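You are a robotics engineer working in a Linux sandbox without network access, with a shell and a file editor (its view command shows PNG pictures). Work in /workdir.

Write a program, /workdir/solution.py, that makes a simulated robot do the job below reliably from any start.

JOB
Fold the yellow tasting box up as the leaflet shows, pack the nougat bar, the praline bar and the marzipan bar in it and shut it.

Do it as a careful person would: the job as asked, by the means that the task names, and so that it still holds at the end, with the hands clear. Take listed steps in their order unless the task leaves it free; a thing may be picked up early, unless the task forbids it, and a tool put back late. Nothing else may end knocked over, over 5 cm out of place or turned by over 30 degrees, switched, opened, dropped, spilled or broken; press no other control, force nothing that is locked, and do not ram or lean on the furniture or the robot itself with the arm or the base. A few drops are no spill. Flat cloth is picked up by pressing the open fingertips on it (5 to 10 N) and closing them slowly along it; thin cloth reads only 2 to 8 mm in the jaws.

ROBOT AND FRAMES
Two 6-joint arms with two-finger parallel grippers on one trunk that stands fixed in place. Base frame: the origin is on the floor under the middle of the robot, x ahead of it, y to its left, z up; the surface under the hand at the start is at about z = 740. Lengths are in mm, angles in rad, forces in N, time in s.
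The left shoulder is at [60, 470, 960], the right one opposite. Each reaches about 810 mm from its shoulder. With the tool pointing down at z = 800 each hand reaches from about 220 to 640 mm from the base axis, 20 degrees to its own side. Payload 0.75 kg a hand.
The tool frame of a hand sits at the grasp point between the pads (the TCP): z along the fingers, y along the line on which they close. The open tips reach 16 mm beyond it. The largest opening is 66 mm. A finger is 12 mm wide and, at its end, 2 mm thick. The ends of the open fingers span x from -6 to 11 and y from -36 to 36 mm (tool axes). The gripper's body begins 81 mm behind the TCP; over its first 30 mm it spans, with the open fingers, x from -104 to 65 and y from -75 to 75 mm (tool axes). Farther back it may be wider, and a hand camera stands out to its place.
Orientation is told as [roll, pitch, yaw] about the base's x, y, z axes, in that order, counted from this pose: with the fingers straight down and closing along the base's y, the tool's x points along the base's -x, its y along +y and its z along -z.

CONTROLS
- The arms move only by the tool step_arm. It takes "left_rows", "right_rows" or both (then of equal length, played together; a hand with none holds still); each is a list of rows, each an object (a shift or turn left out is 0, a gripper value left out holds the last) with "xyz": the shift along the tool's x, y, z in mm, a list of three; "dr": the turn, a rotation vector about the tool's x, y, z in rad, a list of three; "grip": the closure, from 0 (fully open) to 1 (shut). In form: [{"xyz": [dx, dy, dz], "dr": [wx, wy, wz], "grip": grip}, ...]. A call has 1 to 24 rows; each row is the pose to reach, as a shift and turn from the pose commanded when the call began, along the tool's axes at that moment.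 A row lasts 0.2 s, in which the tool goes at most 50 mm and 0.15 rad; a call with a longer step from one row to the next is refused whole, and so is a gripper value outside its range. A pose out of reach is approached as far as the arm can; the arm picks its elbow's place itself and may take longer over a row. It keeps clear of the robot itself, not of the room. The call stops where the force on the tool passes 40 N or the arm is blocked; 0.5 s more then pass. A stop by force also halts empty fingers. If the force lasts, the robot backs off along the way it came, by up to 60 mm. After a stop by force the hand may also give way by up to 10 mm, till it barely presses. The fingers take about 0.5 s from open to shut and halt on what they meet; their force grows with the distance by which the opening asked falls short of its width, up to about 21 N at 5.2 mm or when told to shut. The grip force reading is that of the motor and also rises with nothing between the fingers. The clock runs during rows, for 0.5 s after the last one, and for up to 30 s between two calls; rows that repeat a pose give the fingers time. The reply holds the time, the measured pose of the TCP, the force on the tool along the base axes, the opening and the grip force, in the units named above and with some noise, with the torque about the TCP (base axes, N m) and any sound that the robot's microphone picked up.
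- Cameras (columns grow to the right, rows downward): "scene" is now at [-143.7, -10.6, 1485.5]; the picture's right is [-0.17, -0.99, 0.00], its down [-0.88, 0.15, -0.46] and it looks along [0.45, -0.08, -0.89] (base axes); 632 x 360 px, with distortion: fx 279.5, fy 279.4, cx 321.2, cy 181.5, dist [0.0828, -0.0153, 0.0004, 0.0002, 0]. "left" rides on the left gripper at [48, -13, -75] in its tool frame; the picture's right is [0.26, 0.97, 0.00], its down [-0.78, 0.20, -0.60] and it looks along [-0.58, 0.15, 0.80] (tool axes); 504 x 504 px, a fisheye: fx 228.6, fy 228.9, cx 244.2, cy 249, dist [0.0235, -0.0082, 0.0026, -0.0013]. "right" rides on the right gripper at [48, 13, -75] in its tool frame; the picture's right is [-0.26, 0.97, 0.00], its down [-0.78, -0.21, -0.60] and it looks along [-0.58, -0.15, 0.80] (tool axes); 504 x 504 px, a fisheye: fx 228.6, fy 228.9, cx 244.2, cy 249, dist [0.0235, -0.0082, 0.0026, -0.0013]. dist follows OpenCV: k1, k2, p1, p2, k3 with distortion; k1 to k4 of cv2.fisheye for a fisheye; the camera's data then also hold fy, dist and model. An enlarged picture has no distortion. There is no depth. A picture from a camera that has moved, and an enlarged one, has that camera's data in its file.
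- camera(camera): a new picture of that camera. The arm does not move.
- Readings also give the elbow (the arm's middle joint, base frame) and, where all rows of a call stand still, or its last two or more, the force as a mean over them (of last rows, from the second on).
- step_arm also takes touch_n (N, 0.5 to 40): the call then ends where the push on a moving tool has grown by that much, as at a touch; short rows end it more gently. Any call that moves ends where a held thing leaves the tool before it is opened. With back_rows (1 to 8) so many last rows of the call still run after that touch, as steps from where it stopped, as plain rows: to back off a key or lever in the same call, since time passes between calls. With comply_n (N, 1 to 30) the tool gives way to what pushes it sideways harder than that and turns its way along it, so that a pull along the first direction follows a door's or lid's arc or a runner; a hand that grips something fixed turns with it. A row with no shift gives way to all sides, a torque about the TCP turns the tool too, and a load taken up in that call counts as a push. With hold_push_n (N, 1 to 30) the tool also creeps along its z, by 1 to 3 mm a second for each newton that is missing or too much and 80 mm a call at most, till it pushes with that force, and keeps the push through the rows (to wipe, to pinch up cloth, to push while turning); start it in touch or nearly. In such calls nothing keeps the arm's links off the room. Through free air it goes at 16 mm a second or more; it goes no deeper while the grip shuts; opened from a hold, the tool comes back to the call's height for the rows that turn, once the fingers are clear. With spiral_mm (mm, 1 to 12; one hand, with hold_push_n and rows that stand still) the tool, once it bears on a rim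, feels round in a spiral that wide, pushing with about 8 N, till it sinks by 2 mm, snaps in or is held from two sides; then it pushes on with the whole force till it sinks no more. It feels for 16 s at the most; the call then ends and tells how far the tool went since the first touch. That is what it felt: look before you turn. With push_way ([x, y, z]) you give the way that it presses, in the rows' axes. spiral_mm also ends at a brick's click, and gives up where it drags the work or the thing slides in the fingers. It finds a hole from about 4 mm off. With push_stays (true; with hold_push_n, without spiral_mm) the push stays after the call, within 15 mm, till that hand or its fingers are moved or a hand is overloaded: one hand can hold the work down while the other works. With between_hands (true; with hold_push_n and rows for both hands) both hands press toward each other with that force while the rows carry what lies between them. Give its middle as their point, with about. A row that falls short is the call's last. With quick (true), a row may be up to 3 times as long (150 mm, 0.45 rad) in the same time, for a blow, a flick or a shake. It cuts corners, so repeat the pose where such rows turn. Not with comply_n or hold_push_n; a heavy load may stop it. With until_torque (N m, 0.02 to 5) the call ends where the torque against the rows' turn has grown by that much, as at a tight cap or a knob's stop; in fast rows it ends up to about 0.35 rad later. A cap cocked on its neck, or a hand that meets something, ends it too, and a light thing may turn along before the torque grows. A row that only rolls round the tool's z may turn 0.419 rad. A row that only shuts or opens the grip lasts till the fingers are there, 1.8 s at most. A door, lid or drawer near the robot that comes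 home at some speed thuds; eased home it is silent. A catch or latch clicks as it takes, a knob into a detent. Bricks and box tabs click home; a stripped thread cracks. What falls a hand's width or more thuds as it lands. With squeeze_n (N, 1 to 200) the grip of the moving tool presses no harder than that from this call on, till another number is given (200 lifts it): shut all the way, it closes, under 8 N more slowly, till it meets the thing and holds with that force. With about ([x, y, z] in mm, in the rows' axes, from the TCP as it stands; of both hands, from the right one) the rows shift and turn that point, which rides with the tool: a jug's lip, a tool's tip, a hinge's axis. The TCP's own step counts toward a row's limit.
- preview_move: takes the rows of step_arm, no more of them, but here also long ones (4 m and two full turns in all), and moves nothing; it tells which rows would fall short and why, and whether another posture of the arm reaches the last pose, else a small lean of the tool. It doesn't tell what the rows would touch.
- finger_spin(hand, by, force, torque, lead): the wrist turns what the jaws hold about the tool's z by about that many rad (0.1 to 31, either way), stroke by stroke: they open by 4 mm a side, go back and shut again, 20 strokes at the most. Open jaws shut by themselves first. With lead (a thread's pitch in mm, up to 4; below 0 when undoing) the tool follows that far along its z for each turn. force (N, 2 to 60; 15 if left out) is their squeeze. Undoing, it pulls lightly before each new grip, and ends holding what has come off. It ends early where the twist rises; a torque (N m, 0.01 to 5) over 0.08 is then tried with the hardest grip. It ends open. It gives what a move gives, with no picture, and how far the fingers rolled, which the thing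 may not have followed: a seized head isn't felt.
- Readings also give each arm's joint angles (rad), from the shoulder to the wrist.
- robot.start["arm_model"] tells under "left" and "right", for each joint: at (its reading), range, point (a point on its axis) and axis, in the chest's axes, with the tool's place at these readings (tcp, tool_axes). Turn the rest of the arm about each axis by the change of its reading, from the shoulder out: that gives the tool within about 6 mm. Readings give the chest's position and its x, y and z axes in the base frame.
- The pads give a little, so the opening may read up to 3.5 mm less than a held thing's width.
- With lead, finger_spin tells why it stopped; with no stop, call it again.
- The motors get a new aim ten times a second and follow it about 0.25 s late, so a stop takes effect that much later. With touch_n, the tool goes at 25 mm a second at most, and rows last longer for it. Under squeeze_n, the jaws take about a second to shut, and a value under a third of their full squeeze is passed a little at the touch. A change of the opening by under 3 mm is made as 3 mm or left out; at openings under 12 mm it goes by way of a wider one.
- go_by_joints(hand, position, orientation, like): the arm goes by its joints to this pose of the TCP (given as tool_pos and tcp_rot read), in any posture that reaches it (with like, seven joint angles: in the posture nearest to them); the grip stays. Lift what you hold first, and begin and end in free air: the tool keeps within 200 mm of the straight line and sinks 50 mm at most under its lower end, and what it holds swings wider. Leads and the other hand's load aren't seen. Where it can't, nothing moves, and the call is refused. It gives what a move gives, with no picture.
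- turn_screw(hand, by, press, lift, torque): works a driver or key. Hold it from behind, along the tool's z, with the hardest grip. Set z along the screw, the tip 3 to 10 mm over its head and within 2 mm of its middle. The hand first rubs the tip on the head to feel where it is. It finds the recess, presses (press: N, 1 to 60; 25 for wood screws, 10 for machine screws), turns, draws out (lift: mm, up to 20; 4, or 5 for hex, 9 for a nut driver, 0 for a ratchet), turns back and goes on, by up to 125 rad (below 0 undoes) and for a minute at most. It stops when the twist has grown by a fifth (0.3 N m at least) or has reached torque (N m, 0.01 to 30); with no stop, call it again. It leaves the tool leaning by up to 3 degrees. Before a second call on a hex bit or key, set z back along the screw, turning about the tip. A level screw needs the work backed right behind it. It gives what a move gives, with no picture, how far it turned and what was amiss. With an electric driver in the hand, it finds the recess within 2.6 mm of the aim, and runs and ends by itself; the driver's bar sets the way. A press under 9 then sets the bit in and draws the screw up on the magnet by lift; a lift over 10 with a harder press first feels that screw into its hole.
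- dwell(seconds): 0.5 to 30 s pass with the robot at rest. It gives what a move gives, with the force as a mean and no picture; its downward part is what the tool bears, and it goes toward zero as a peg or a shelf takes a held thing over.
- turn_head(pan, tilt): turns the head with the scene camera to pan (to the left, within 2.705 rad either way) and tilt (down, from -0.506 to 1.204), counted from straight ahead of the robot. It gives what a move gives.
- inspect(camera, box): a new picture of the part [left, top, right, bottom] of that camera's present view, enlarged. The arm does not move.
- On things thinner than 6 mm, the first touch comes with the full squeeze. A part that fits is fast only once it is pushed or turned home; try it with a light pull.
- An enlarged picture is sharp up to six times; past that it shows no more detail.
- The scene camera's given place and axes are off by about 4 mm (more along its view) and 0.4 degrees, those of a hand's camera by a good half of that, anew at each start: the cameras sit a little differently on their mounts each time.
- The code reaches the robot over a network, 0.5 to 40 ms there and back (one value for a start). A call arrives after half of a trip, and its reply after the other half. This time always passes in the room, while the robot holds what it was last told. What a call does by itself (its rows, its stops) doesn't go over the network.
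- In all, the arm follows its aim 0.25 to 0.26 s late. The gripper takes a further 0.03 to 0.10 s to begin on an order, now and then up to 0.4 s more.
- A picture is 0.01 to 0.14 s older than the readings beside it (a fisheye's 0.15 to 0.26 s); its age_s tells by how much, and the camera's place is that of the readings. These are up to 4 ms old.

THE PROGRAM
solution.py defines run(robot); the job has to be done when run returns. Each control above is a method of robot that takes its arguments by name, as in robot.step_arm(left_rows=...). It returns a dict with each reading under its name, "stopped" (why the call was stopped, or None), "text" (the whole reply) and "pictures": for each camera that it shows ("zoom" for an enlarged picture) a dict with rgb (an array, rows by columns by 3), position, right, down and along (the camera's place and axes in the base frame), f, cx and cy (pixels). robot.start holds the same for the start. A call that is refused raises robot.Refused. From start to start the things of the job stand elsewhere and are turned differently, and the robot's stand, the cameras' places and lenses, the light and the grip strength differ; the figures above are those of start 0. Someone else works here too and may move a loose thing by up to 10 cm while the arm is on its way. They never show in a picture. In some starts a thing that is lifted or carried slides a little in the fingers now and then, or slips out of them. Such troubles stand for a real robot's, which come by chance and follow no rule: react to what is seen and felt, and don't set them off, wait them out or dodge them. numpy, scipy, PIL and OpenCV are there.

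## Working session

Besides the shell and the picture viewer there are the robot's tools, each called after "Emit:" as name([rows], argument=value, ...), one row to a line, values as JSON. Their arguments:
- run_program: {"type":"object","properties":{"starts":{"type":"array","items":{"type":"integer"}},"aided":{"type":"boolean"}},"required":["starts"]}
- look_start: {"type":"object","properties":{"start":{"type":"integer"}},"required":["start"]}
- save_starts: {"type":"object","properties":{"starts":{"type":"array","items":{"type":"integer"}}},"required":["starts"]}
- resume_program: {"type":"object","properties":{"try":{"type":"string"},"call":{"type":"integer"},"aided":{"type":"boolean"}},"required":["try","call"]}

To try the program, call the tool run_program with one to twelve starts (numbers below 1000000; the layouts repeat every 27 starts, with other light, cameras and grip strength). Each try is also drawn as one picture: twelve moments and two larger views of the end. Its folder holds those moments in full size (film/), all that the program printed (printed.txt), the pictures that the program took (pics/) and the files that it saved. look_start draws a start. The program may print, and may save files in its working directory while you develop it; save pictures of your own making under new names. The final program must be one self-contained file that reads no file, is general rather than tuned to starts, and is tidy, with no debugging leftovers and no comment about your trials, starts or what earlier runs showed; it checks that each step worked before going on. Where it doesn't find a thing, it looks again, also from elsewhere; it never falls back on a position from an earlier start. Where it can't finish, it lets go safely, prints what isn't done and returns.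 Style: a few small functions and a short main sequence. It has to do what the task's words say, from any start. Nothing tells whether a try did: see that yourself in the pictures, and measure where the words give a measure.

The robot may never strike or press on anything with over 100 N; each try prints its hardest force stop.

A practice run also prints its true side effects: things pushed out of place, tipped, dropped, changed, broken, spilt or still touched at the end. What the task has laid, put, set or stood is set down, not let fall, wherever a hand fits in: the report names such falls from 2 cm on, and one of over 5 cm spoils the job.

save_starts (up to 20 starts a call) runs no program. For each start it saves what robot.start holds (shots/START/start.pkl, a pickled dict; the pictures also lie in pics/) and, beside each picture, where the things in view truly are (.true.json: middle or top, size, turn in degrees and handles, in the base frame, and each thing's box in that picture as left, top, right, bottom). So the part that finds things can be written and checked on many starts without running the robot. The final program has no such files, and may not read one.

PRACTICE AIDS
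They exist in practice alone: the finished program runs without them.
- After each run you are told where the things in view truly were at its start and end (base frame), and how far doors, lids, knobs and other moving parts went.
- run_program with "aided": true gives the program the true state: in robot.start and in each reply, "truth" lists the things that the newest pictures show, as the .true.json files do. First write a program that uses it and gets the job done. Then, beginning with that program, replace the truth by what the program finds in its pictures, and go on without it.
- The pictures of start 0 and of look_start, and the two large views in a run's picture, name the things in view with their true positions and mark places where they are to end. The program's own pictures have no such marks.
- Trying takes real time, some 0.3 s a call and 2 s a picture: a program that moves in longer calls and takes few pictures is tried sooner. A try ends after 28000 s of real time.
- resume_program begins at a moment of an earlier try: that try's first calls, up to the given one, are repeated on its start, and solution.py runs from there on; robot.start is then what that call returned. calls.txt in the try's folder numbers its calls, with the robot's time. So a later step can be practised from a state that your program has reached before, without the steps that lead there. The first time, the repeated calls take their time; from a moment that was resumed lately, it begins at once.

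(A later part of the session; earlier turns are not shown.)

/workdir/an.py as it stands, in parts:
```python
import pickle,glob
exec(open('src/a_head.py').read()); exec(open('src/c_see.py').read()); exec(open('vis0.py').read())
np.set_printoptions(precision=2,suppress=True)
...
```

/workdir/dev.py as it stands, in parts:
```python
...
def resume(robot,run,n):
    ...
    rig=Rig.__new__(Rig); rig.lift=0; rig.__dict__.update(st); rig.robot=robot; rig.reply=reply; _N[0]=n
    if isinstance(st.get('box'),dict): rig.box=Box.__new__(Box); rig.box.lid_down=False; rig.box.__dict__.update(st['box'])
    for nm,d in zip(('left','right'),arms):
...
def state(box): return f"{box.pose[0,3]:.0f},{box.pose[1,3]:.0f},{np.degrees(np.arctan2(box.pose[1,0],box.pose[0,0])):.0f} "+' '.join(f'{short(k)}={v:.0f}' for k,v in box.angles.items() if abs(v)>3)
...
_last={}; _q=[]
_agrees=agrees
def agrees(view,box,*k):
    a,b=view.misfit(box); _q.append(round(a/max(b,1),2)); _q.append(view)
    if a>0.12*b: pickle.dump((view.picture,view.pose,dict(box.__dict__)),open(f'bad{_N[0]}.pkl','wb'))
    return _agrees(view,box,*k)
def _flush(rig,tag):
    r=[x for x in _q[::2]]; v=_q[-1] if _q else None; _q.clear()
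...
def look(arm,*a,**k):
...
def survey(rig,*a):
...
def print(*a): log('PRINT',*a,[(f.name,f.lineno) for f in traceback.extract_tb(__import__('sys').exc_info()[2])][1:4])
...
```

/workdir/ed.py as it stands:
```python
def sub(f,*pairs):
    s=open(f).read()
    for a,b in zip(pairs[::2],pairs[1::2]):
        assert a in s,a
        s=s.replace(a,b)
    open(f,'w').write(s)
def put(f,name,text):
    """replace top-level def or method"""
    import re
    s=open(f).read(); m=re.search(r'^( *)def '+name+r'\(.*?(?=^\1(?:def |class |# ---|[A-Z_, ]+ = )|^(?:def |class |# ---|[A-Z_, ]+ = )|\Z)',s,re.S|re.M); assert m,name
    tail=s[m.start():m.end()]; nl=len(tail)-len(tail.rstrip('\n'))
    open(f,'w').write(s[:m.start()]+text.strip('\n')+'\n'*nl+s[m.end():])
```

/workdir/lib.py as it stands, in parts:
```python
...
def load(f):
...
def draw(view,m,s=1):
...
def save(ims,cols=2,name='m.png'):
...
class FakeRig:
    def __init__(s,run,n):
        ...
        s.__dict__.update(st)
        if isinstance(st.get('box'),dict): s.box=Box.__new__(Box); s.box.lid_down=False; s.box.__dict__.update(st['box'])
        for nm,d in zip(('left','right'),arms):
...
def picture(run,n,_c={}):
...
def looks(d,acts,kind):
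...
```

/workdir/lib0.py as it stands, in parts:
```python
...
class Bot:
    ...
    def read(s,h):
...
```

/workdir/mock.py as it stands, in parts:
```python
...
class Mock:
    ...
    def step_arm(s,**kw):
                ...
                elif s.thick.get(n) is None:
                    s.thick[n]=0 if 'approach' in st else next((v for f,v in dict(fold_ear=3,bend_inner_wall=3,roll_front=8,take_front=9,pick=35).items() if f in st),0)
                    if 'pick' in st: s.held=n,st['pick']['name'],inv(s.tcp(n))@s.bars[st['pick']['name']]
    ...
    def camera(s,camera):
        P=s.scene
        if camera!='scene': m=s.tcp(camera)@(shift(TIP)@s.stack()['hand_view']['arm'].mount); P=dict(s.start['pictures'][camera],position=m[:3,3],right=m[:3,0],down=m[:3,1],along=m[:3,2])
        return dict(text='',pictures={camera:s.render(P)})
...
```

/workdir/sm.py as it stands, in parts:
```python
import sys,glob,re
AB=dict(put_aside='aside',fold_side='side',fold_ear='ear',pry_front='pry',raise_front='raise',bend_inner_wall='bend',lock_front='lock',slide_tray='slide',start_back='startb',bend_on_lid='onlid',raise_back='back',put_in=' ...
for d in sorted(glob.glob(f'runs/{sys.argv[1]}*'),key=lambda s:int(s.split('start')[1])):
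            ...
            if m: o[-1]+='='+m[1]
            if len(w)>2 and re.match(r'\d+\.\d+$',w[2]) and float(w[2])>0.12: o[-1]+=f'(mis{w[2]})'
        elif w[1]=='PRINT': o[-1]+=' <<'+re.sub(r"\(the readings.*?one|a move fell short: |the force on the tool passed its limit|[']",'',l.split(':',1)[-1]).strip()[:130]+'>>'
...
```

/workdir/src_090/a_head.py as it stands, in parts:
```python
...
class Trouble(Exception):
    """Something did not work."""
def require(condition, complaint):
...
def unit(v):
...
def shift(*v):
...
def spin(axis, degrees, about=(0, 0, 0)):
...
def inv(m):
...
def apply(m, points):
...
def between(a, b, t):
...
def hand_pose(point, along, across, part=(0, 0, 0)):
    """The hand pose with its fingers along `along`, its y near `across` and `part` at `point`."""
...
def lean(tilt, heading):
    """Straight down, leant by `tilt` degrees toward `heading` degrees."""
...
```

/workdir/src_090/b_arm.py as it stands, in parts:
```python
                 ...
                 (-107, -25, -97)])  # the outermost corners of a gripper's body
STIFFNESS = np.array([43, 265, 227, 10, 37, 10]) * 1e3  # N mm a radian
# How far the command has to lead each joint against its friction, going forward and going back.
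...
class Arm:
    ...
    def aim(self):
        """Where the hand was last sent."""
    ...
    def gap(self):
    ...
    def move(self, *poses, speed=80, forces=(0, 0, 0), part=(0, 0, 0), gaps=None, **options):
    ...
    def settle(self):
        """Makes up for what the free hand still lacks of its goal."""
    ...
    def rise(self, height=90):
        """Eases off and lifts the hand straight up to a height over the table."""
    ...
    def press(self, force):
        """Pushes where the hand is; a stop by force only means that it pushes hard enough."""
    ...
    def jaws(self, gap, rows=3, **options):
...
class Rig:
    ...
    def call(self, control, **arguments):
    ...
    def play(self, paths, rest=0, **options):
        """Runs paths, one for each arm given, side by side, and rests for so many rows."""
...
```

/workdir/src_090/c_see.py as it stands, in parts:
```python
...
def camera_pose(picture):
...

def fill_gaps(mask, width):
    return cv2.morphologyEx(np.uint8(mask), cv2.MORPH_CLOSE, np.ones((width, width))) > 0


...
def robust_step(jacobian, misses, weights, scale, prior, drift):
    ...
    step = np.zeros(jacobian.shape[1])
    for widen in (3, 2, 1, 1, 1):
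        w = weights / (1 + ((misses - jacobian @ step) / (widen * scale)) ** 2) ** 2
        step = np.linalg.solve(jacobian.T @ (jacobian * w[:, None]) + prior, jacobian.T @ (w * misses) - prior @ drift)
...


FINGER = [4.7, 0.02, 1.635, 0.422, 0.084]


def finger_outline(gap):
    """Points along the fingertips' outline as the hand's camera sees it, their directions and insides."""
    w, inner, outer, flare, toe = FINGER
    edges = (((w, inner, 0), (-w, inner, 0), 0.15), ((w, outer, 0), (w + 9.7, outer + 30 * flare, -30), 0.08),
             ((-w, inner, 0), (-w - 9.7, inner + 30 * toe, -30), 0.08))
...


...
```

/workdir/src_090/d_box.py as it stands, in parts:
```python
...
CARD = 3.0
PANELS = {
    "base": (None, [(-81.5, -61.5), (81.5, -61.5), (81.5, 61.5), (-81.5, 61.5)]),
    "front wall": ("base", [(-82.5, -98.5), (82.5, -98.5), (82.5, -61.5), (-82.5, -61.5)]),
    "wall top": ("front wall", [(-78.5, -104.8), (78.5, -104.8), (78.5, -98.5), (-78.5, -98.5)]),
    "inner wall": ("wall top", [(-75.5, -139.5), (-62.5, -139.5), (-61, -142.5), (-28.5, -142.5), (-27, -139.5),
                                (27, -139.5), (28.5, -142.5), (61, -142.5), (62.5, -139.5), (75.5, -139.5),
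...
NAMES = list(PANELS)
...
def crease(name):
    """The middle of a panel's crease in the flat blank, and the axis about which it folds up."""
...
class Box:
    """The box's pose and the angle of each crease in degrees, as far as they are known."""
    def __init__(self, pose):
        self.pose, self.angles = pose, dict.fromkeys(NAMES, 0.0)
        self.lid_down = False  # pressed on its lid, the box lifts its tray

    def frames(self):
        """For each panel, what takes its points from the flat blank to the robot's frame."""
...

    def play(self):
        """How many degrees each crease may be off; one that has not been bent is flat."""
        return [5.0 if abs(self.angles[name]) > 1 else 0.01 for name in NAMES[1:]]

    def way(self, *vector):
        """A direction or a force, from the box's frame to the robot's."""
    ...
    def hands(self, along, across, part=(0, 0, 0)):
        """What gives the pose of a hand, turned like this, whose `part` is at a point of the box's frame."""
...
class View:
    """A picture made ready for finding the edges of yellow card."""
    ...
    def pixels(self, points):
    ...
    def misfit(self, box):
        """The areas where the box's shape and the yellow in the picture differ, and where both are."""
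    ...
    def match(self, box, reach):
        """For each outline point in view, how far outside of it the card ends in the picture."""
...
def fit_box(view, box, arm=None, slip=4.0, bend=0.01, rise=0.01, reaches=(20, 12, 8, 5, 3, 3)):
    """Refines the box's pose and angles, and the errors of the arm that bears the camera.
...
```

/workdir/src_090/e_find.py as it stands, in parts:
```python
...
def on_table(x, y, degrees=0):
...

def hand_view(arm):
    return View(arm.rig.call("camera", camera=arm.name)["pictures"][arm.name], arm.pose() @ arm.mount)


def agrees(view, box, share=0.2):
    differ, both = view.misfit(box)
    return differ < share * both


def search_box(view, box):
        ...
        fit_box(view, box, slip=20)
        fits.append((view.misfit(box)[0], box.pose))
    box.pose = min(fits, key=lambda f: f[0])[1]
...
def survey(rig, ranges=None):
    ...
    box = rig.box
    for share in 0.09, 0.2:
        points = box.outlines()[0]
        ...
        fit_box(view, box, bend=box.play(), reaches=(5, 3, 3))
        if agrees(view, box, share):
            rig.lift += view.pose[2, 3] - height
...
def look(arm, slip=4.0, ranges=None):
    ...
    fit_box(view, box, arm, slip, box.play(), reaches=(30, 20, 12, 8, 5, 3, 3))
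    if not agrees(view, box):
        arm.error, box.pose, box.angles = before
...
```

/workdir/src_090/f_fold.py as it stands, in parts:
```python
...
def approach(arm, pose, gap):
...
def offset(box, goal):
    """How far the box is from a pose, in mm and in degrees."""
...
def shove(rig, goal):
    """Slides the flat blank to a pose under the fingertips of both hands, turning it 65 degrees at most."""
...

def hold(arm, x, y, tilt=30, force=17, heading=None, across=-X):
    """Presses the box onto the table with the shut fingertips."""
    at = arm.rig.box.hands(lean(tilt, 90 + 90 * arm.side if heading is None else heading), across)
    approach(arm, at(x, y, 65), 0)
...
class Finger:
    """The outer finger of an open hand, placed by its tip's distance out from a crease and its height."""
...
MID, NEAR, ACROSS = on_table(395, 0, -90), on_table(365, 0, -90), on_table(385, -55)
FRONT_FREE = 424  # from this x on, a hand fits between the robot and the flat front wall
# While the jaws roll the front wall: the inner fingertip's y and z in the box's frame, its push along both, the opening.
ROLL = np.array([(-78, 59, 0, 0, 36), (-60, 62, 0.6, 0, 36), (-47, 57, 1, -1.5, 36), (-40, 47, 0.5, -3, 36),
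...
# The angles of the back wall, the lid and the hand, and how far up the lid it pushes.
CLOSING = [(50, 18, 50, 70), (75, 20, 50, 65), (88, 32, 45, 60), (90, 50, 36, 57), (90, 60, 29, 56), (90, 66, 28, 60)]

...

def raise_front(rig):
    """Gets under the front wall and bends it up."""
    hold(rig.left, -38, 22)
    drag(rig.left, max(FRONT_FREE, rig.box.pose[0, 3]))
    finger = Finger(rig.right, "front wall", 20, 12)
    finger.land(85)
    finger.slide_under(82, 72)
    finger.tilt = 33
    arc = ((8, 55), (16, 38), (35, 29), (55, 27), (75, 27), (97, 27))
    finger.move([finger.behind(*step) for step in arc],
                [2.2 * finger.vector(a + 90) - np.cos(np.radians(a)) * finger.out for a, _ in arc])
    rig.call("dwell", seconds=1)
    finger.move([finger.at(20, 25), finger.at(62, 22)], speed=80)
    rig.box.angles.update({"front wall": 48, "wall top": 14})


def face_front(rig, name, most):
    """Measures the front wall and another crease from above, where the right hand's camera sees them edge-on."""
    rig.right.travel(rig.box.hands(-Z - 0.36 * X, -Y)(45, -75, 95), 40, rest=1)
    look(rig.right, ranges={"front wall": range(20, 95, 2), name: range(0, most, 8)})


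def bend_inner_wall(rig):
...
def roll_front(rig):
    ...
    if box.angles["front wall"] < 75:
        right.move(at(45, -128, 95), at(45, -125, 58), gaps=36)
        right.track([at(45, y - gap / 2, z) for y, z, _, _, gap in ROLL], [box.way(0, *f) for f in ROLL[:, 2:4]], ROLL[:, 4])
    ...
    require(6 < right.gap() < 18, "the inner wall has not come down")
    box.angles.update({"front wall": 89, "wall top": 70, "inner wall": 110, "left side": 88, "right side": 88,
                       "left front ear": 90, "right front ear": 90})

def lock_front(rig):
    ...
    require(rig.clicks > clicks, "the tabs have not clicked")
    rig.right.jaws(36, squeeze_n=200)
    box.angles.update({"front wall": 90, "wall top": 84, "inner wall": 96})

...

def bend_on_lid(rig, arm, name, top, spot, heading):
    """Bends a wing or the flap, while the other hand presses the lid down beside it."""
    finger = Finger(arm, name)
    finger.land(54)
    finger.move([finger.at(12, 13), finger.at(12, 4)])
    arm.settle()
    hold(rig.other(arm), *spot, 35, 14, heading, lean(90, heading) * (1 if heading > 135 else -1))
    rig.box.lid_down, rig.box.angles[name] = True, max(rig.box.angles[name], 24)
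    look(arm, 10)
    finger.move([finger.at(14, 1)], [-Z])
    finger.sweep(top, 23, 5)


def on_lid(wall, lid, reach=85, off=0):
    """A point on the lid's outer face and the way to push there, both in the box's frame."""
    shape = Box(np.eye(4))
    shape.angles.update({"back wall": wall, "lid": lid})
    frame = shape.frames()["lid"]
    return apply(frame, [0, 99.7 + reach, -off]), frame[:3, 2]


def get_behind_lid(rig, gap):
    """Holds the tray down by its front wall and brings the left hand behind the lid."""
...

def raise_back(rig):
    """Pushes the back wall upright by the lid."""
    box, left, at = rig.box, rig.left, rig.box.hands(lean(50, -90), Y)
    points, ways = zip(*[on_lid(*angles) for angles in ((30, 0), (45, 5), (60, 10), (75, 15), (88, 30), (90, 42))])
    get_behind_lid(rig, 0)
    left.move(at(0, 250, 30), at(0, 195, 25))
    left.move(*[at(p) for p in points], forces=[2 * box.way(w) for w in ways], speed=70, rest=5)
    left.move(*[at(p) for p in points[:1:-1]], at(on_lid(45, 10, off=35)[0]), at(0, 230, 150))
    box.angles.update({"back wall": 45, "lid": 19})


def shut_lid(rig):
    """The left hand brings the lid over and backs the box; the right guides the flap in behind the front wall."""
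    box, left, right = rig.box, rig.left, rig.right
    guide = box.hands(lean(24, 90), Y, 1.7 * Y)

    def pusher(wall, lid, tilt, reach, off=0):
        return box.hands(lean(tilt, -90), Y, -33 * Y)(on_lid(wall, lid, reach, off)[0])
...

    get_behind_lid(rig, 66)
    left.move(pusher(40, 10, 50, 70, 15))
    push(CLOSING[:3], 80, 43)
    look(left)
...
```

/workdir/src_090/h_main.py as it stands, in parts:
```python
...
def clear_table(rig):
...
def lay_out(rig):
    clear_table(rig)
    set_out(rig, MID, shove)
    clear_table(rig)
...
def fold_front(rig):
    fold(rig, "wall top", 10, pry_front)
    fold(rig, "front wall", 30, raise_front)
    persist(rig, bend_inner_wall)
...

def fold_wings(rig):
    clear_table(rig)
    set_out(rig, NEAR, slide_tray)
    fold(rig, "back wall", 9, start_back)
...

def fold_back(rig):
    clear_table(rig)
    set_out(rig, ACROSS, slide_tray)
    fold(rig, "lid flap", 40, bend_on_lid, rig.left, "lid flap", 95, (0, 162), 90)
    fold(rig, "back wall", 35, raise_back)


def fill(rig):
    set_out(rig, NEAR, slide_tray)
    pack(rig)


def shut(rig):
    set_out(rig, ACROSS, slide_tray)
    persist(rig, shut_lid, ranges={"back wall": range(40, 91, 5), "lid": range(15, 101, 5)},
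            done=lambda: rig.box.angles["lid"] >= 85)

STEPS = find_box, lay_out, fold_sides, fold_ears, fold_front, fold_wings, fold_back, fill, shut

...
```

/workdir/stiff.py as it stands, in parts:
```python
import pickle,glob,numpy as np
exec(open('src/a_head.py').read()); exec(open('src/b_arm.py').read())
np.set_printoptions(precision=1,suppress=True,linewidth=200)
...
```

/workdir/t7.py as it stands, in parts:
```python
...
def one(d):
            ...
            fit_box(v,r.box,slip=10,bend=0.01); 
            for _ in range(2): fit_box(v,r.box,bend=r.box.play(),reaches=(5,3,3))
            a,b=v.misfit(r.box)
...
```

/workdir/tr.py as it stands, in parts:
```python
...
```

```bash
cd /workdir && cat > t9.py <<'E'
from lib import *
S=pickle.load(open('runs/090_start3/state.pkl','rb'))
last=None
for n in range(503,592):
    r=FakeRig('090_start3',n); T=r.truth; T=T['things'] if isinstance(T,dict) else T
    b=[(t['centre'],t['yaw'],t['tilt']) for t in T if 'pral' in t['name']]; p=r.right.pose()
    if p[2,3]<900: print(n,(p[:3,3]-740*Z).round(),'g',r.right.gap(),(r.reply['stopped'] or '')[:60],b if b!=last else '',p[:3,2].round(1) if n in(508,548,578) else '')
    last=b
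def mis(f):
    P,pose,d=pickle.load(open(f,'rb')); v=View(P,pose); box=Box(0); box.__dict__.update(d); m=v.match(box,3); m.good=m.found&(abs(m.misses)<1.5)
    return [draw(v,m),np.uint8(np.dstack([v.card,v.card,v.hidden]))*200]
save(mis('runs/090_start3/bad513.pkl')+[picture('090_start3',529)['rgb']],3)
E
python3 t9.py; python3 tr.py 090_start6 427 444 r b | cut -c1-100
```

```text
503 [ 578. -333.   81.] g 65.5  [([579.0, -334.0, 750.0], 95.0, 0)] 
504 [ 578. -333.   81.] g 65.5   
505 [ 578. -336.   39.] g 65.5   
506 [ 578. -336.   39.] g 65.5   
507 [ 577. -337.    9.] g 65.5   
508 [ 576. -337.    8.] g 65.5   [-0. -0. -1.]
509 [ 578. -338.   10.] g 65.5   
510 [ 579. -338.   12.] g 34.6   
511 [ 579. -338.   33.] g 34.6   
512 [ 368. -135.   35.] g 34.6   
513 [ 368. -135.   35.] g 34.6  [([367.0, -133.0, 773.0], 90.0, 1)] 
514 [ 367. -136.   11.] g 34.6   
515 [ 367. -136.   11.] g 42.5   
516 [ 367. -135.   88.] g 42.5   
517 [ 367. -135.   88.] g 42.5   
518 [ 367. -135.   88.] g 42.5   
519 [ 366. -135.   88.] g 42.5   
520 [ 366. -135.   88.] g 65.9   
521 [ 366. -135.   88.] g 65.9   
522 [ 365. -136.  132.] g 65.9   
523 [ 365. -136.  132.] g 65.9   
527 [ 365. -136.   85.] g 65.9   
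528 [ 366. -134.   85.] g 65.9   
529 [ 366. -134.   85.] g 65.9   
530 [ 365. -136.   40.] g 65.9   
531 [ 365. -136.   40.] g 65.9  [([431.0, -112.0, 750.0], 90.0, 0)] 
532 [ 365. -136.   40.] g 65.9   
533 [ 365. -136.   40.] g 65.9   
534 [ 364. -136.   38.] g 65.9   
535 [ 363. -136.   38.] g 65.9   
536 [ 363. -136.   38.] g 65.9   
537 [ 363. -136.   83.] g 65.9   
538 [ 363. -136.   88.] g 65.9   
542 [ 430. -114.   84.] g 65.9   
543 [ 431. -114.   84.] g 65.9   
544 [ 431. -114.   84.] g 65.9   
545 [ 431. -115.   40.] g 65.9   
546 [ 431. -115.   40.] g 65.9   
547 [ 446. -115.   32.] g 65.9   
548 [ 428. -115.    4.] g 65.9   [-0. -0. -1.]
549 [ 425. -115.    4.] g 65.9   
550 [ 425. -115.    4.] g 65.9   
551 [ 426. -114.    4.] g 34.6   
552 [ 428. -113.   33.] g 31.7   
553 [ 429. -113.   36.] g 10.4 stopped in row 1 (right hand): the held thing left the tool;  
554 [ 367. -133.   36.] g 0.0   
555 [ 372. -133.   39.] g 0.0  [([429.0, -111.0, 750.0], 92.0, 0)] 
556 [ 372. -133.   13.] g 0.0   
557 [ 372. -133.   12.] g 41.8   
558 [ 370. -134.   88.] g 41.8   
559 [ 370. -134.   89.] g 41.8   
560 [ 370. -134.   89.] g 41.8   
561 [ 368. -134.   88.] g 41.8   
562 [ 368. -134.   87.] g 65.5   
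563 [ 368. -134.   87.] g 65.5   
564 [ 368. -133.  132.] g 65.5   
565 [ 368. -134.  132.] g 65.5   
571 [ 430. -113.   82.] g 65.5   
572 [ 431. -112.   82.] g 65.5   
573 [ 431. -112.   82.] g 65.5   
574 [ 435. -113.   43.] g 65.5   
575 [ 435. -113.   43.] g 65.5   
576 [ 436. -114.   13.] g 65.5   
577 [ 435. -115.   13.] g 65.9   
578 [ 435. -114.   13.] g 65.5   [-0. -0. -1.]
579 [ 434. -115.   13.] g 65.5   
580 [ 433. -113.   13.] g 34.6   
581 [ 432. -114.   35.] g 34.6   
582 [ 360. -136.   35.] g 34.6   
583 [ 355. -131.   30.] g 34.6  [([357.0, -134.0, 772.0], 95.0, 0)] 
584 [ 355. -141.   57.] g 34.6   
585 [350. -53.  32.] g 34.6   
586 [351. -52.  32.] g 34.6   
587 [351. -51.  33.] g 34.6   
588 [353. -50.  33.] g 34.6   
589 [353. -52.  11.] g 34.6   
590 [353. -52.  11.] g 42.5   
591 [353. -52.  85.] g 42.5   
427 664.5 r [ 65.  155.6  25.9] aim [ 63.5 154.9  28.9] g66 F[-8. -6.  2.] 
428 665.7 r [ 64.8 155.6  25.9] aim [ 63.5 154.9  28.9] g66 F[-8. -5.  2.] 
429 665.7 r [ 64.7 159.3  26.6] aim [ 63.4 158.5  29.6] g66 F[-8. -5.  2.] 
430 666.5 r [ 66.8 159.5  26.4] aim [ 67.6 156.   25.9] g66 F[14.  7. -5.] 
431 667.6 r [ 71.4 156.1  32.5] aim [ 72.6 156.   39.9] g66 F[ 15.   8. -15.] 
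432 668.3 r [ 69.4 157.1  37.5] aim [ 72.6 156.   39.9] g66 F[  8.   2. -13.] 
433 669.3 r [ 74.5 158.9  33.4] aim [ 77.3 156.   33.7] g52 F[ 1. -0.  2.] 
434 670.2 r [ 81.2 159.1  29.1] aim [ 82.  156.   28.5] g38 F[ 6.  4. -2.] 
435 670.9 r [ 87.1 158.   25.2] aim [ 86.6 156.   23.3] g24 F[3. 0. 2.] 
436 671.8 r [ 86.6 157.3  21.2] aim [ 82.1 156.   28.8] g24 F[-11.  -8.   6.] 
437 672.5 r [ 81.8 155.5  22.5] aim [ 76.9 156.   31.9] g25 F[ 2. -3. -8.] 
438 673.2 r [ 77.8 155.6  25.7] aim [ 71.1 156.   33.6] g26 F[ 0. -7. -9.] 
439 674.0 r [ 64.5 157.7  35.6] aim [ 65.1 156.   33.7] g25 F[-9. -9.  3.] 
440 674.7 r [ 55.6 156.9  40. ] aim [ 59.3 156.   32.3] g24 F[-10.  -8.   4.] 
441 675.4 r [ 48.  152.3  33.8] aim [ 54.  156.   29.4] g24 F[-11.  -7.   4.] 
442 676.1 r [ 47.8 154.7  27.3] aim [ 49.7 156.   25.2] g24 F[-10.  -8.   3.] 
443 676.9 r [ 45.6 155.9  23.4] aim [ 47.4 156.   21.9] g24 F[-11.  -6.   5.] 
```

View /workdir/m.png

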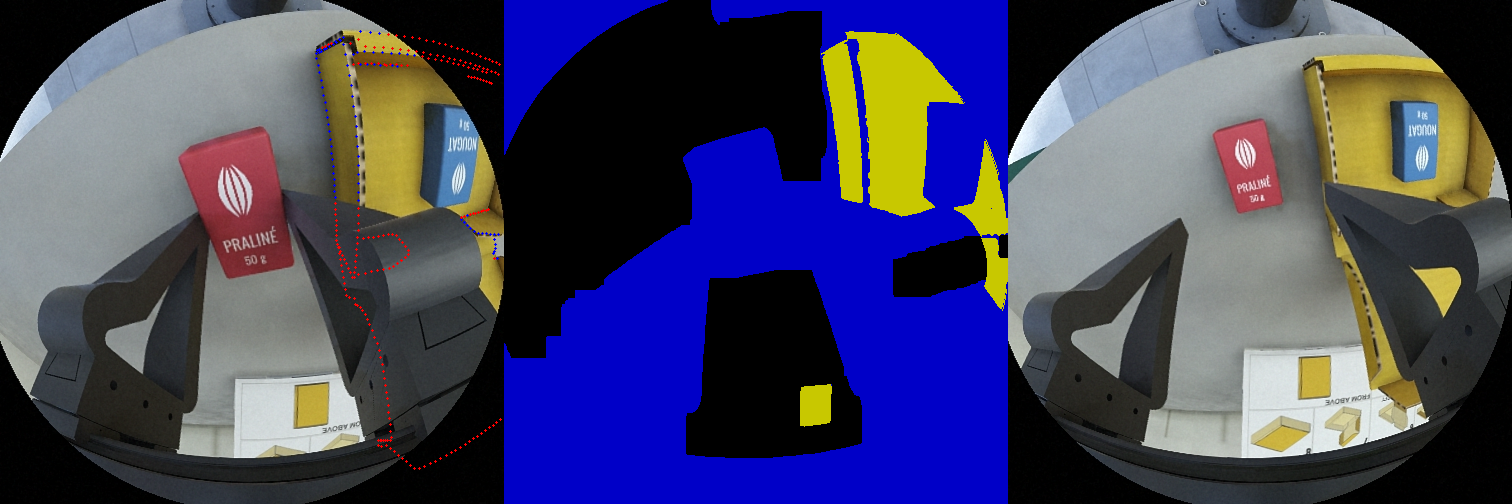

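```bash
cd /workdir
cat > t10.py <<'E'
from lib import *
import lib
from multiprocessing import Pool
def shape_of(v,box):
    shape = np.zeros(v.card.shape, np.uint8)
    for frame, (_, outline) in zip(box.frames().values(), PANELS.values()):
        corners = np.column_stack([outline, np.full(len(outline), CARD / 2)])
        rim = np.linspace(corners, np.roll(corners, -1, 0), 8, endpoint=False, axis=1).reshape(-1, 3)
        cv2.fillPoly(shape, [np.int32(v.pixels(apply(frame, rim)).round())], 1)
    return shape
def scores(v,box):
    a,b=v.misfit(box); m=v.match(box,5); good=m.found&(abs(m.misses)<2.5)
    sh=shape_of(v,box); px=np.int32(m.pixels.round()); 
    rim=cv2.erode(sh,np.ones((13,13),np.uint8))[px[:,1],px[:,0]]==0
    free=cv2.dilate(np.uint8(v.hidden&~fill_gaps(v.card,15)),np.ones((9,9),np.uint8))[px[:,1],px[:,0]]==0
    use=rim&(free|good)
    return a/max(b,1),good[use].mean() if use.any() else 0,use.sum()
def one(a):
    run,n,act,s=a; rng=np.random.default_rng(n); P=picture(run,n); R=FakeRig(run,n); arm=getattr(R,s); v=View(P,arm.pose()@arm.mount)
    out=[(run,n,act,s,0,*scores(v,R.box))]; tip=apply(inv(R.box.pose)@arm.pose(),[0,0,0])
    r=FakeRig(run,-n); arm=getattr(r,s); d=rng.normal(size=2); r.box.pose=shift(*unit(d)*rng.uniform(25,80),0)@r.box.pose@spin(Z,rng.normal()*6)
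    v.pose=arm.pose()@arm.mount
    try:
        fit_box(v,r.box,arm,4,r.box.play(),reaches=(30,20,12,8,5,3,3))
        out.append((run,n,act,s,np.linalg.norm(apply(inv(r.box.pose)@arm.pose(),[0,0,0])-tip),*scores(v,r.box)))
    except Trouble: pass
    return out
A='shove fold_side fold_ear pry_front raise_front bend_inner_wall lock_front slide_tray start_back bend_on_lid raise_back put_in shut_lid'.split()
if __name__=='__main__':
    J=[(d[5:],n,act,s) for d in sorted(glob.glob('runs/090*'))[1:] for s in('left','right') for n,act in looks(d,A,'look '+s[0])]
    with Pool(2) as p: O=sum(p.map(one,J),[])
    pickle.dump(O,open('/tmp/O.pkl','wb'))
    G=np.array([o[5:] for o in O if o[4]==0]); B=np.array([o[5:] for o in O if o[4]>8])
    np.set_printoptions(precision=2); print(len(G),len(B)); print(np.percentile(G,[0,1,5,50,95,99,100],axis=0).T); print(np.percentile(B,[0,1,5,25,50,75,95,99,100],axis=0).T)
    for o in sorted([o for o in O if o[4]==0],key=lambda o:o[6])[:10]: print(o[:4],np.round(o[5:],2))
E
time python3 t10.py
```

```text
303 278
[[  0.     0.     0.01   0.01   0.03   0.07   0.23]
 [  0.53   0.69   0.83   0.96   1.     1.     1.  ]
 [ 37.    45.    57.   123.   221.8  241.96 280.  ]]
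[[  0.01   0.02   0.05   0.16   0.28   0.51   0.86   1.36   1.89]
 [  0.     0.03   0.06   0.21   0.35   0.49   0.71   0.85   0.94]
 [ 11.    28.62  40.7   82.   112.5  149.   220.   250.91 280.  ]]
('090_start2', 623, 'slide_tray', 'right') [  0.04   0.53 141.  ]
('090_start6', 639, 'slide_tray', 'right') [  0.03   0.63 105.  ]
('090_start3', 555, 'put_in', 'right') [ 0.04  0.64 59.  ]
('090_start5', 300, 'lock_front', 'right') [  0.02   0.69 192.  ]
('090_start6', 296, 'lock_front', 'right') [  0.03   0.72 213.  ]
('090_start5', 328, 'slide_tray', 'right') [  0.02   0.73 146.  ]
('090_start5', 340, 'start_back', 'right') [  0.02   0.74 148.  ]
('090_start2', 153, 'fold_ear', 'right') [  0.01   0.76 123.  ]
('090_start6', 666, 'shut_lid', 'right') [ 0.05  0.79 73.  ]
('090_start2', 158, 'fold_ear', 'left') [  0.03   0.8  117.  ]
real	0m58.476s
user	1m50.935s
sys	0m1.708s
```

```bash
cd /workdir && python3 - <<'E'
from ed import *
sub('t10.py',"if use.any() else 0,use.sum()","if use.any() else 0,good.sum()/(v.match(box,25).found.sum()+1)","key=lambda o:o[6])[:10]","key=lambda o:o[7])[:6]")
open('t10.py','a').write('''    for c in 1,2:
        for a,b in (.45,2),(.4,2),(.5,1),(.35,3): print(c,a,b,(G[:,c]<a+b*G[:,0]).sum(),(B[:,c]>a+b*B[:,0]).sum())
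''')
E
python3 t10.py; python3 mont.py 3 1 runs/090_start2/v623.jpg runs/090_start6/v639.jpg runs/090_start5/v300.jpg
```

```text
303 278
[[0.   0.   0.01 0.01 0.03 0.07 0.23]
 [0.53 0.69 0.83 0.96 1.   1.   1.  ]
 [0.49 0.52 0.61 0.86 0.96 0.97 0.98]]
[[0.01 0.02 0.05 0.16 0.28 0.51 0.86 1.36 1.89]
 [0.   0.03 0.06 0.21 0.35 0.49 0.71 0.85 0.94]
 [0.13 0.16 0.23 0.33 0.45 0.56 0.68 0.77 0.87]]
('090_start2', 623, 'slide_tray', 'right') [0.04 0.53 0.49]
('090_start3', 647, 'shut_lid', 'right') [0.11 0.82 0.49]
('090_start5', 594, 'shut_lid', 'right') [0.03 0.98 0.5 ]
('090_start3', 302, 'lock_front', 'left') [0.02 0.95 0.52]
('090_start6', 666, 'shut_lid', 'right') [0.05 0.79 0.53]
('090_start2', 404, 'start_back', 'right') [0.02 0.9  0.54]
1 0.45 2 0 22
1 0.4 2 0 27
1 0.5 1 1 29
1 0.35 3 1 25
2 0.45 2 6 19
2 0.4 2 2 26
2 0.5 1 5 28
2 0.35 3 3 23
```

View /workdir/m.png

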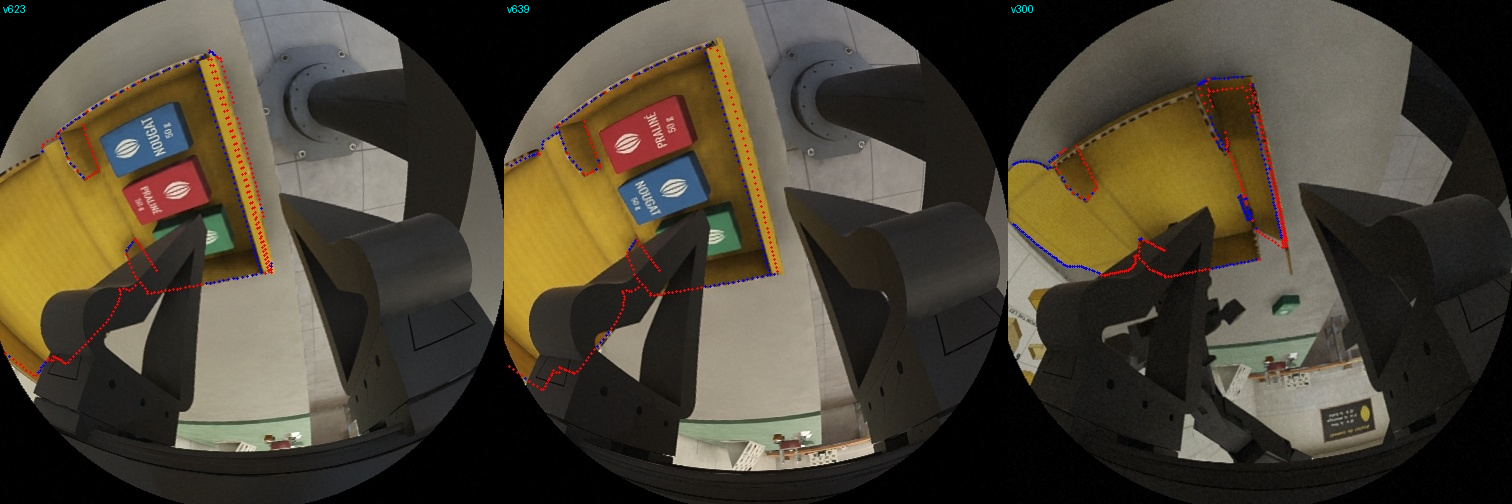

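```bash
cd /workdir && python3 - <<'E'
from ed import *
import re
def cut(f,name):
    put(f,name,'@@CUT'); s=open(f).read(); open(f,'w').write(re.sub(r'@@CUT\n+','',s))
D,E_,F,G,H=[f'src/{n}.py' for n in('d_box','e_find','f_fold','g_bars','h_main')]
sub(D,'''        self.lid_down = False''','''        self.locked = False  # the front wall's tabs have clicked
        self.lid_down = False''','''SLOTS = ''','''LOCKED = {"front wall": 89, "wall top": 88, "inner wall": 91, "left side": 89, "right side": 89, "left front ear": 89,
          "right front ear": 89}
SLOTS = ''')
put(D,'play','''
    def play(self):
        """How many degrees each crease may be off; one that has not been bent is flat."""
        return [0.01 if abs(self.angles[name]) < 1 or self.locked and name in LOCKED else 5.0 for name in NAMES[1:]]
''')
put(D,'misfit','''
    def shape(self, box):
        """The pixels that the box should cover."""
        shape = np.zeros(self.card.shape, np.uint8)
        for frame, (_, outline) in zip(box.frames().values(), PANELS.values()):
            corners = np.column_stack([outline, np.full(len(outline), CARD / 2)])
            rim = np.linspace(corners, np.roll(corners, -1, 0), 8, endpoint=False, axis=1).reshape(-1, 3)
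            cv2.fillPoly(shape, [np.int32(self.pixels(apply(frame, rim)).round())], 1)
        return shape > 0

    def misfit(self, box):
        """The area in which the box's shape and the yellow in the picture differ."""
        shape = self.shape(box)
        return ((shape != self.card) & widen(shape, 41) & ~self.hidden).sum()

    def agrees(self, box):
        """Whether the box's shape covers the yellow and its free outline lies on edges."""
        shape, m = self.shape(box), self.match(box, 5)
        spots, good = tuple(np.int32(m.pixels.round()).T[::-1]), m.found & (np.abs(m.misses) < 2.5)
        free = widen(~shape, 13)[spots] & (good | ~widen(self.hidden & ~fill_gaps(self.card, 15), 9)[spots])
        return good[free].sum() / (free.sum() + 1) > 0.48 + 1.5 * self.misfit(box) / ((shape & self.card).sum() + 1)
''')
sub('src/c_see.py','''def fill_gaps''','''def widen(mask, width):
    return cv2.dilate(np.uint8(mask), np.ones((width, width))) > 0


def fill_gaps''','for widen in (3','for slack in (3','(widen * scale)','(slack * scale)',
'''FINGER = [4.7, 0.02, 1.635, 0.422, 0.084]


''','','''    w, inner, outer, flare, toe = FINGER
''','''    w, inner, outer, flare, toe = 4.7, 0.02, 1.635, 0.422, 0.084
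''')
sub('src/b_arm.py','STIFFNESS = ','''FINGER = np.array([(x * s, y, z) for x, thick, z in ((6, 2, 0), (30, 36, -56), (30, 60, -86)) for y in (0, thick)
                   for s in (1, -1)])  # the corners of a finger, from its pad outward
STIFFNESS = ''')
cut(E_,'agrees')
put(E_,'hand_view','''
def hand_view(arm):
    view = View(arm.rig.call("camera", camera=arm.name)["pictures"][arm.name], arm.pose() @ arm.mount)
    for side in 1, -1:
        corners = view.pixels(apply(arm.pose(), (FINGER + arm.gap() / 2 * Y) * [1, side, 1]))
        view.hidden |= (cv2.fillPoly(np.uint8(view.hidden), [cv2.convexHull(np.int32(corners))], 1) > 0) & ~view.card
    return view
''')
sub(E_,'view.misfit(box)[0]','view.misfit(box)','for share in 0.09, 0.2:','for _ in range(2):','if agrees(view, box, share):','if view.agrees(box):','not agrees(view, box)','not view.agrees(box)')
for n in 'drag','pry_front','take_front','slide_tray','start_back': cut(F,n)
sub(F,'''FRONT_FREE = 424  # from this x on, a hand fits between the robot and the flat front wall
''','''FAR = on_table(425, 0, -90)  # here a hand fits between the robot and the flat front wall
''','''def hold(arm, x, y, tilt=30, force=17, heading=None, across=-X):''','''def take_box(rig):
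    """Pinches the locked front wall or, before that, a side; gives the arm."""
    box = rig.box
    if box.locked:
        arm, grip = rig.right, hand_pose([0, -58, 17], -Z - 0.2 * X, -Y)
    else:
        arm = rig.left if box.angles["left side"] > 60 else rig.right
        grip = hand_pose([84 * arm.side, -25, 19], lean(8, 90 + 90 * arm.side), -X)
    approach(arm, shift(70 * Z) @ box.pose @ grip, 36)
    arm.move(box.pose @ grip)
    arm.jaws(0, rows=6, squeeze_n=8)
    require(1 < arm.gap() < 13, "the wall is not in the hand")
    return arm


def draw_box(arm, goal):
    """Slides the box that the hand has taken to a pose."""
    box = arm.rig.box
    arm.move(*[between(box.pose, goal, t) @ inv(box.pose) @ arm.aim() for t in np.linspace(0, 1, 6)], speed=60)
    arm.settle()
    box.pose = goal


def release(arm):
    arm.jaws(arm.gap() + 22, squeeze_n=200)
    arm.rise(80)


def slide(rig, goal):
    """Moves the box on the table, by a wall if one is up."""
    if rig.box.angles["right side"] < 60:
        return shove(rig, goal)
    arm = take_box(rig)
    draw_box(arm, goal)
    release(arm)


def hold(arm, x, y, tilt=30, force=17):''','lean(tilt, 90 + 90 * arm.side if heading is None else heading), across)','lean(tilt, 90 + 90 * arm.side), -X)',
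'(45, -75, 95), 40, rest=1)','(45, -40, 100), 40, rest=1)','from above, where the right hand\'s camera sees them edge-on','with the right hand\'s camera, which sees them from the end',
'right.move(at(45, -128, 95), at(45, -125, 58), gaps=36)','right.move(at(45, -132, 95), at(45, -129, 58), gaps=44)',
'''    box.angles.update({"front wall": 89, "wall top": 70, "inner wall": 110, "left side": 88, "right side": 88,
                       "left front ear": 90, "right front ear": 90})''','''    box.angles.update({**LOCKED, "wall top": 70, "inner wall": 110})''',
'''    rig.right.jaws(36, squeeze_n=200)
    box.angles.update({"front wall": 90, "wall top": 84, "inner wall": 96})''','''    box.angles.update(LOCKED)
    box.locked = True
    rig.right.jaws(36, squeeze_n=200)''')
s=open(F).read(); s=re.sub(r'ROLL = np.array\(.*?\]\)\n','''ROLL = np.array([(-78, 58, 0, 0, 44), (-60, 61, 0.8, 0, 44), (-47, 56, 1.2, -1.5, 44), (-39, 46, 0.8, -3, 44),
                 (-36, 36, 0, -5, 44), (-36, 28, 0, -6, 44), (-37, 26, -0.3, -5, 33), (-38, 20, -0.5, -4, 30),
                 (-38, 12, 0, -3, 29)])
''',s,flags=re.S,count=1); open(F,'w').write(s)
put(F,'raise_front','''
def raise_front(rig):
    """Lifts the box by a side to get a finger under the front wall, and bends that up."""
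    left, finger = take_box(rig), Finger(rig.right, "front wall", 18, 12)
    draw_box(left, FAR)
    finger.land(88)
    held = left.aim()
    left.move(shift(25 * Z) @ held)
    finger.move([finger.at(84, 5)])
    finger.tilt = 46
    finger.slide_under(67, 66)
    left.move(shift(6 * Z) @ held)
    release(left)
    hold(left, -38, 22)
    finger.tilt = 33
    arc = ((8, 55), (16, 38), (35, 29), (55, 27), (75, 27), (97, 27))
    finger.move([finger.behind(*step) for step in arc],
                [2.2 * finger.vector(a + 90) - np.cos(np.radians(a)) * finger.out for a, _ in arc])
    rig.call("dwell", seconds=1)
    finger.move([finger.at(20, 25), finger.at(62, 22)], speed=80)
    rig.box.angles.update({"front wall": 48, "wall top": 5})
''')
put(F,'bend_on_lid','''
def bend_on_lid(rig, arm, name, top, spot, heading):
    """Bends a wing or the flap, while the other hand has rocked the box onto its lid and presses that down."""
    box, other, finger = rig.box, rig.other(arm), Finger(arm, name)
    at = box.hands(lean(33, heading), lean(90, heading) * (1 if heading > 135 else -1))

    def arc(first, last):
        return [at(apply(spin(X, a, crease("back wall")[0]), [*spot, 2])) for a in np.linspace(first, last, 5)]

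    finger.land(84)
    approach(other, arc(70, 13)[0], 0)
    other.move(*arc(70, 13), speed=50)
    finger.move([finger.at(30, 13), finger.at(12, 4)])
    arm.settle()
    other.move(*arc(13, 0), speed=50)
    other.press(-14 * Z)
    box.lid_down, box.angles[name] = True, max(box.angles[name], 24)
    look(arm, 10)
    finger.move([finger.at(14, 1)], [-Z])
    finger.sweep(top, 22, 5)
    other.move(*arc(0, 70), speed=50)
''')
put(F,'raise_back','''
def raise_back(rig):
    """Tips the tray to get the left hand under the lid, and pushes the back wall upright by the lid."""
    box, left, right, at = rig.box, rig.left, take_box(rig), rig.box.hands(lean(50, -90), Y)
    points, ways = zip(*[on_lid(wall, wall / 20, 70) for wall in (30, 45, 60, 75, 88)])
    approach(left, at(0, 270, 90), 0)
    held = right.aim()
    right.move(box.pose @ spin(X, 14, -63 * Y) @ inv(box.pose) @ held)
    left.move(at(0, 260, 20), at(0, 218, 20))
    right.move(held)
    right.jaws(0, squeeze_n=200)
    right.press(box.way(0, 2, -10))
    left.move(at(0, 195, 25), *[at(p) for p in points], forces=[0 * Z] + [2 * box.way(w) for w in ways], speed=70, rest=5)
    left.move(*[at(p) for p in points[:1:-1]], at(on_lid(45, 0, off=35)[0]), at(0, 240, 120))
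    box.angles.update({"back wall": 45, "lid": 3})
    release(right)
''')
cut(F,'get_behind_lid')
sub(F,'''    get_behind_lid(rig, 66)
    left.move(pusher(40, 10, 50, 70, 15))
    push(CLOSING[:3], 80, 43)''','''    hold_front(right)
    right.press(box.way(0, 4, -14))
    approach(left, box.hands(lean(50, -90), Y)(0, 270, 90), 66)
    left.move(pusher(30, 0, 50, 130, 15), pusher(35, 0, 50, 75, 10))
    push(CLOSING[:3], 87, 35)''','CLOSING = [(50, 18, 50, 70), (75, 20, 50, 65),','CLOSING = [(55, 5, 50, 70), (78, 12, 50, 65),')
put(H,'set_out','''
def set_out(rig, goal, slack=10):
    """Brings the box to within so many mm of a pose on the table."""
    for _ in range(8):
        distance, angle = offset(rig.box, goal)
        if distance < slack and abs(angle) < 0.4 * slack:
            return
        attempt(rig, slide, goal)
        survey(rig)
    raise Trouble("the box cannot be brought into place")
''')
sub(H,', shove)',')',', slide_tray)',')','''    fold(rig, "wall top", 10, pry_front)
''','','fold_front, fold_wings, fold_back,','fold_front, fold_back, fold_lid,')
put(H,'fold_back','@@B'); put(H,'fold_wings','@@A')
s=open(H).read(); i=s.index('@@A'); j=s.index('def fill'); open(H,'w').write(s[:i]+'''def fold_back(rig):
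    clear_table(rig)
    set_out(rig, ACROSS)
    fold(rig, "back wall", 35, raise_back)


def fold_lid(rig):
    set_out(rig, ACROSS, 20)
    fold(rig, "lid flap", 40, bend_on_lid, rig.left, "lid flap", 95, (0, 162), 90)
    set_out(rig, NEAR)
    fold(rig, "left lid wing", 82, bend_on_lid, rig.left, "left lid wing", 155, (30, 156), 180)
    fold(rig, "right lid wing", 82, bend_on_lid, rig.right, "right lid wing", 155, (20, 160), 22)


'''+s[j:])
s=open('dev.py').read(); i=s.index('_agrees=agrees'); j=s.index('def _flush')
open('dev.py','w').write((s[:i]+'''_agrees=View.agrees
def _ag(view,box):
    ok=_agrees(view,box); a=view.misfit(box)/((view.shape(box)&view.card).sum()+1); _q.append(f'{a:.2f}'+'!'*(not ok)); _q.append(view)
    if a>0.12 or not ok: pickle.dump((view.picture,view.pose,dict(box.__dict__)),open(f'bad{_N[0]}.pkl','wb'))
    return ok
View.agrees=_ag
'''+s[j:]).replace("rig.box.lid_down=False;","rig.box.lid_down=False; rig.box.locked=st['box']['angles']['inner wall']>75;"))
sub('lib.py',"s.box.lid_down=False;","s.box.lid_down=False; s.box.locked=st['box']['angles']['inner wall']>75;")
sub('mock.py','take_front=9','take_box=9')
sub('sm.py',"slide_tray='slide'","slide='slide'",r"re.match(r'\d+\.\d+$',w[2]) and float(w[2])>0.12","'!' in w[2] and act[1]!='slide'")
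E
./mk.sh; python3 mock.py; cat > t11.py <<'E'
from lib import *
from multiprocessing import Pool
import t10
def one(a):
    run,n,act=a; P=picture(run,n); r=FakeRig(run,n); v=View(P,shift(r.lift*Z)@camera_pose(P)); box=r.box
    shape, m = v.shape(box), v.match(box, 5)
    spots, good = tuple(np.int32(m.pixels.round()).T[::-1]), m.found & (np.abs(m.misses) < 2.5)
    free = widen(~shape, 13)[spots] & (good | ~widen(v.hidden & ~fill_gaps(v.card, 15), 9)[spots])
    a,b=good[free].sum() / (free.sum() + 1),v.misfit(box) / ((shape & v.card).sum() + 1)
    return round(a-1.5*b,2),round(a,2),round(b,2),run,n,act
J=[(d[5:],n,act) for d in sorted(glob.glob(f'runs/{sys.argv[1]}*')) for n,act in looks(d,t10.A+['slide'],'survey')]
with Pool(2) as p: print(len(J),*sorted(p.map(one,J))[:8],sep='\n')
E
python3 t11.py 090
```

```text
#482 MARK after 8 shut t 694.5000000000006 real 26
168
(np.float64(0.47), np.float64(0.66), np.float64(0.13), '090_start2', 635, 'slide_tray')
(np.float64(0.48), np.float64(0.66), np.float64(0.12), '090_start5', 578, 'slide_tray')
(np.float64(0.57), np.float64(0.66), np.float64(0.07), '090_start3', 423, 'slide_tray')
(np.float64(0.61), np.float64(0.71), np.float64(0.07), '090_start2', 532, 'raise_back')
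(np.float64(0.64), np.float64(0.79), np.float64(0.1), '090_start3', 631, 'slide_tray')
(np.float64(0.64), np.float64(0.81), np.float64(0.11), '090_start1', 587, 'slide_tray')
(np.float64(0.67), np.float64(0.75), np.float64(0.05), '090_start2', 663, 'shut_lid')
(np.float64(0.69), np.float64(0.78), np.float64(0.06), '090_start3', 659, 'shut_lid')
```

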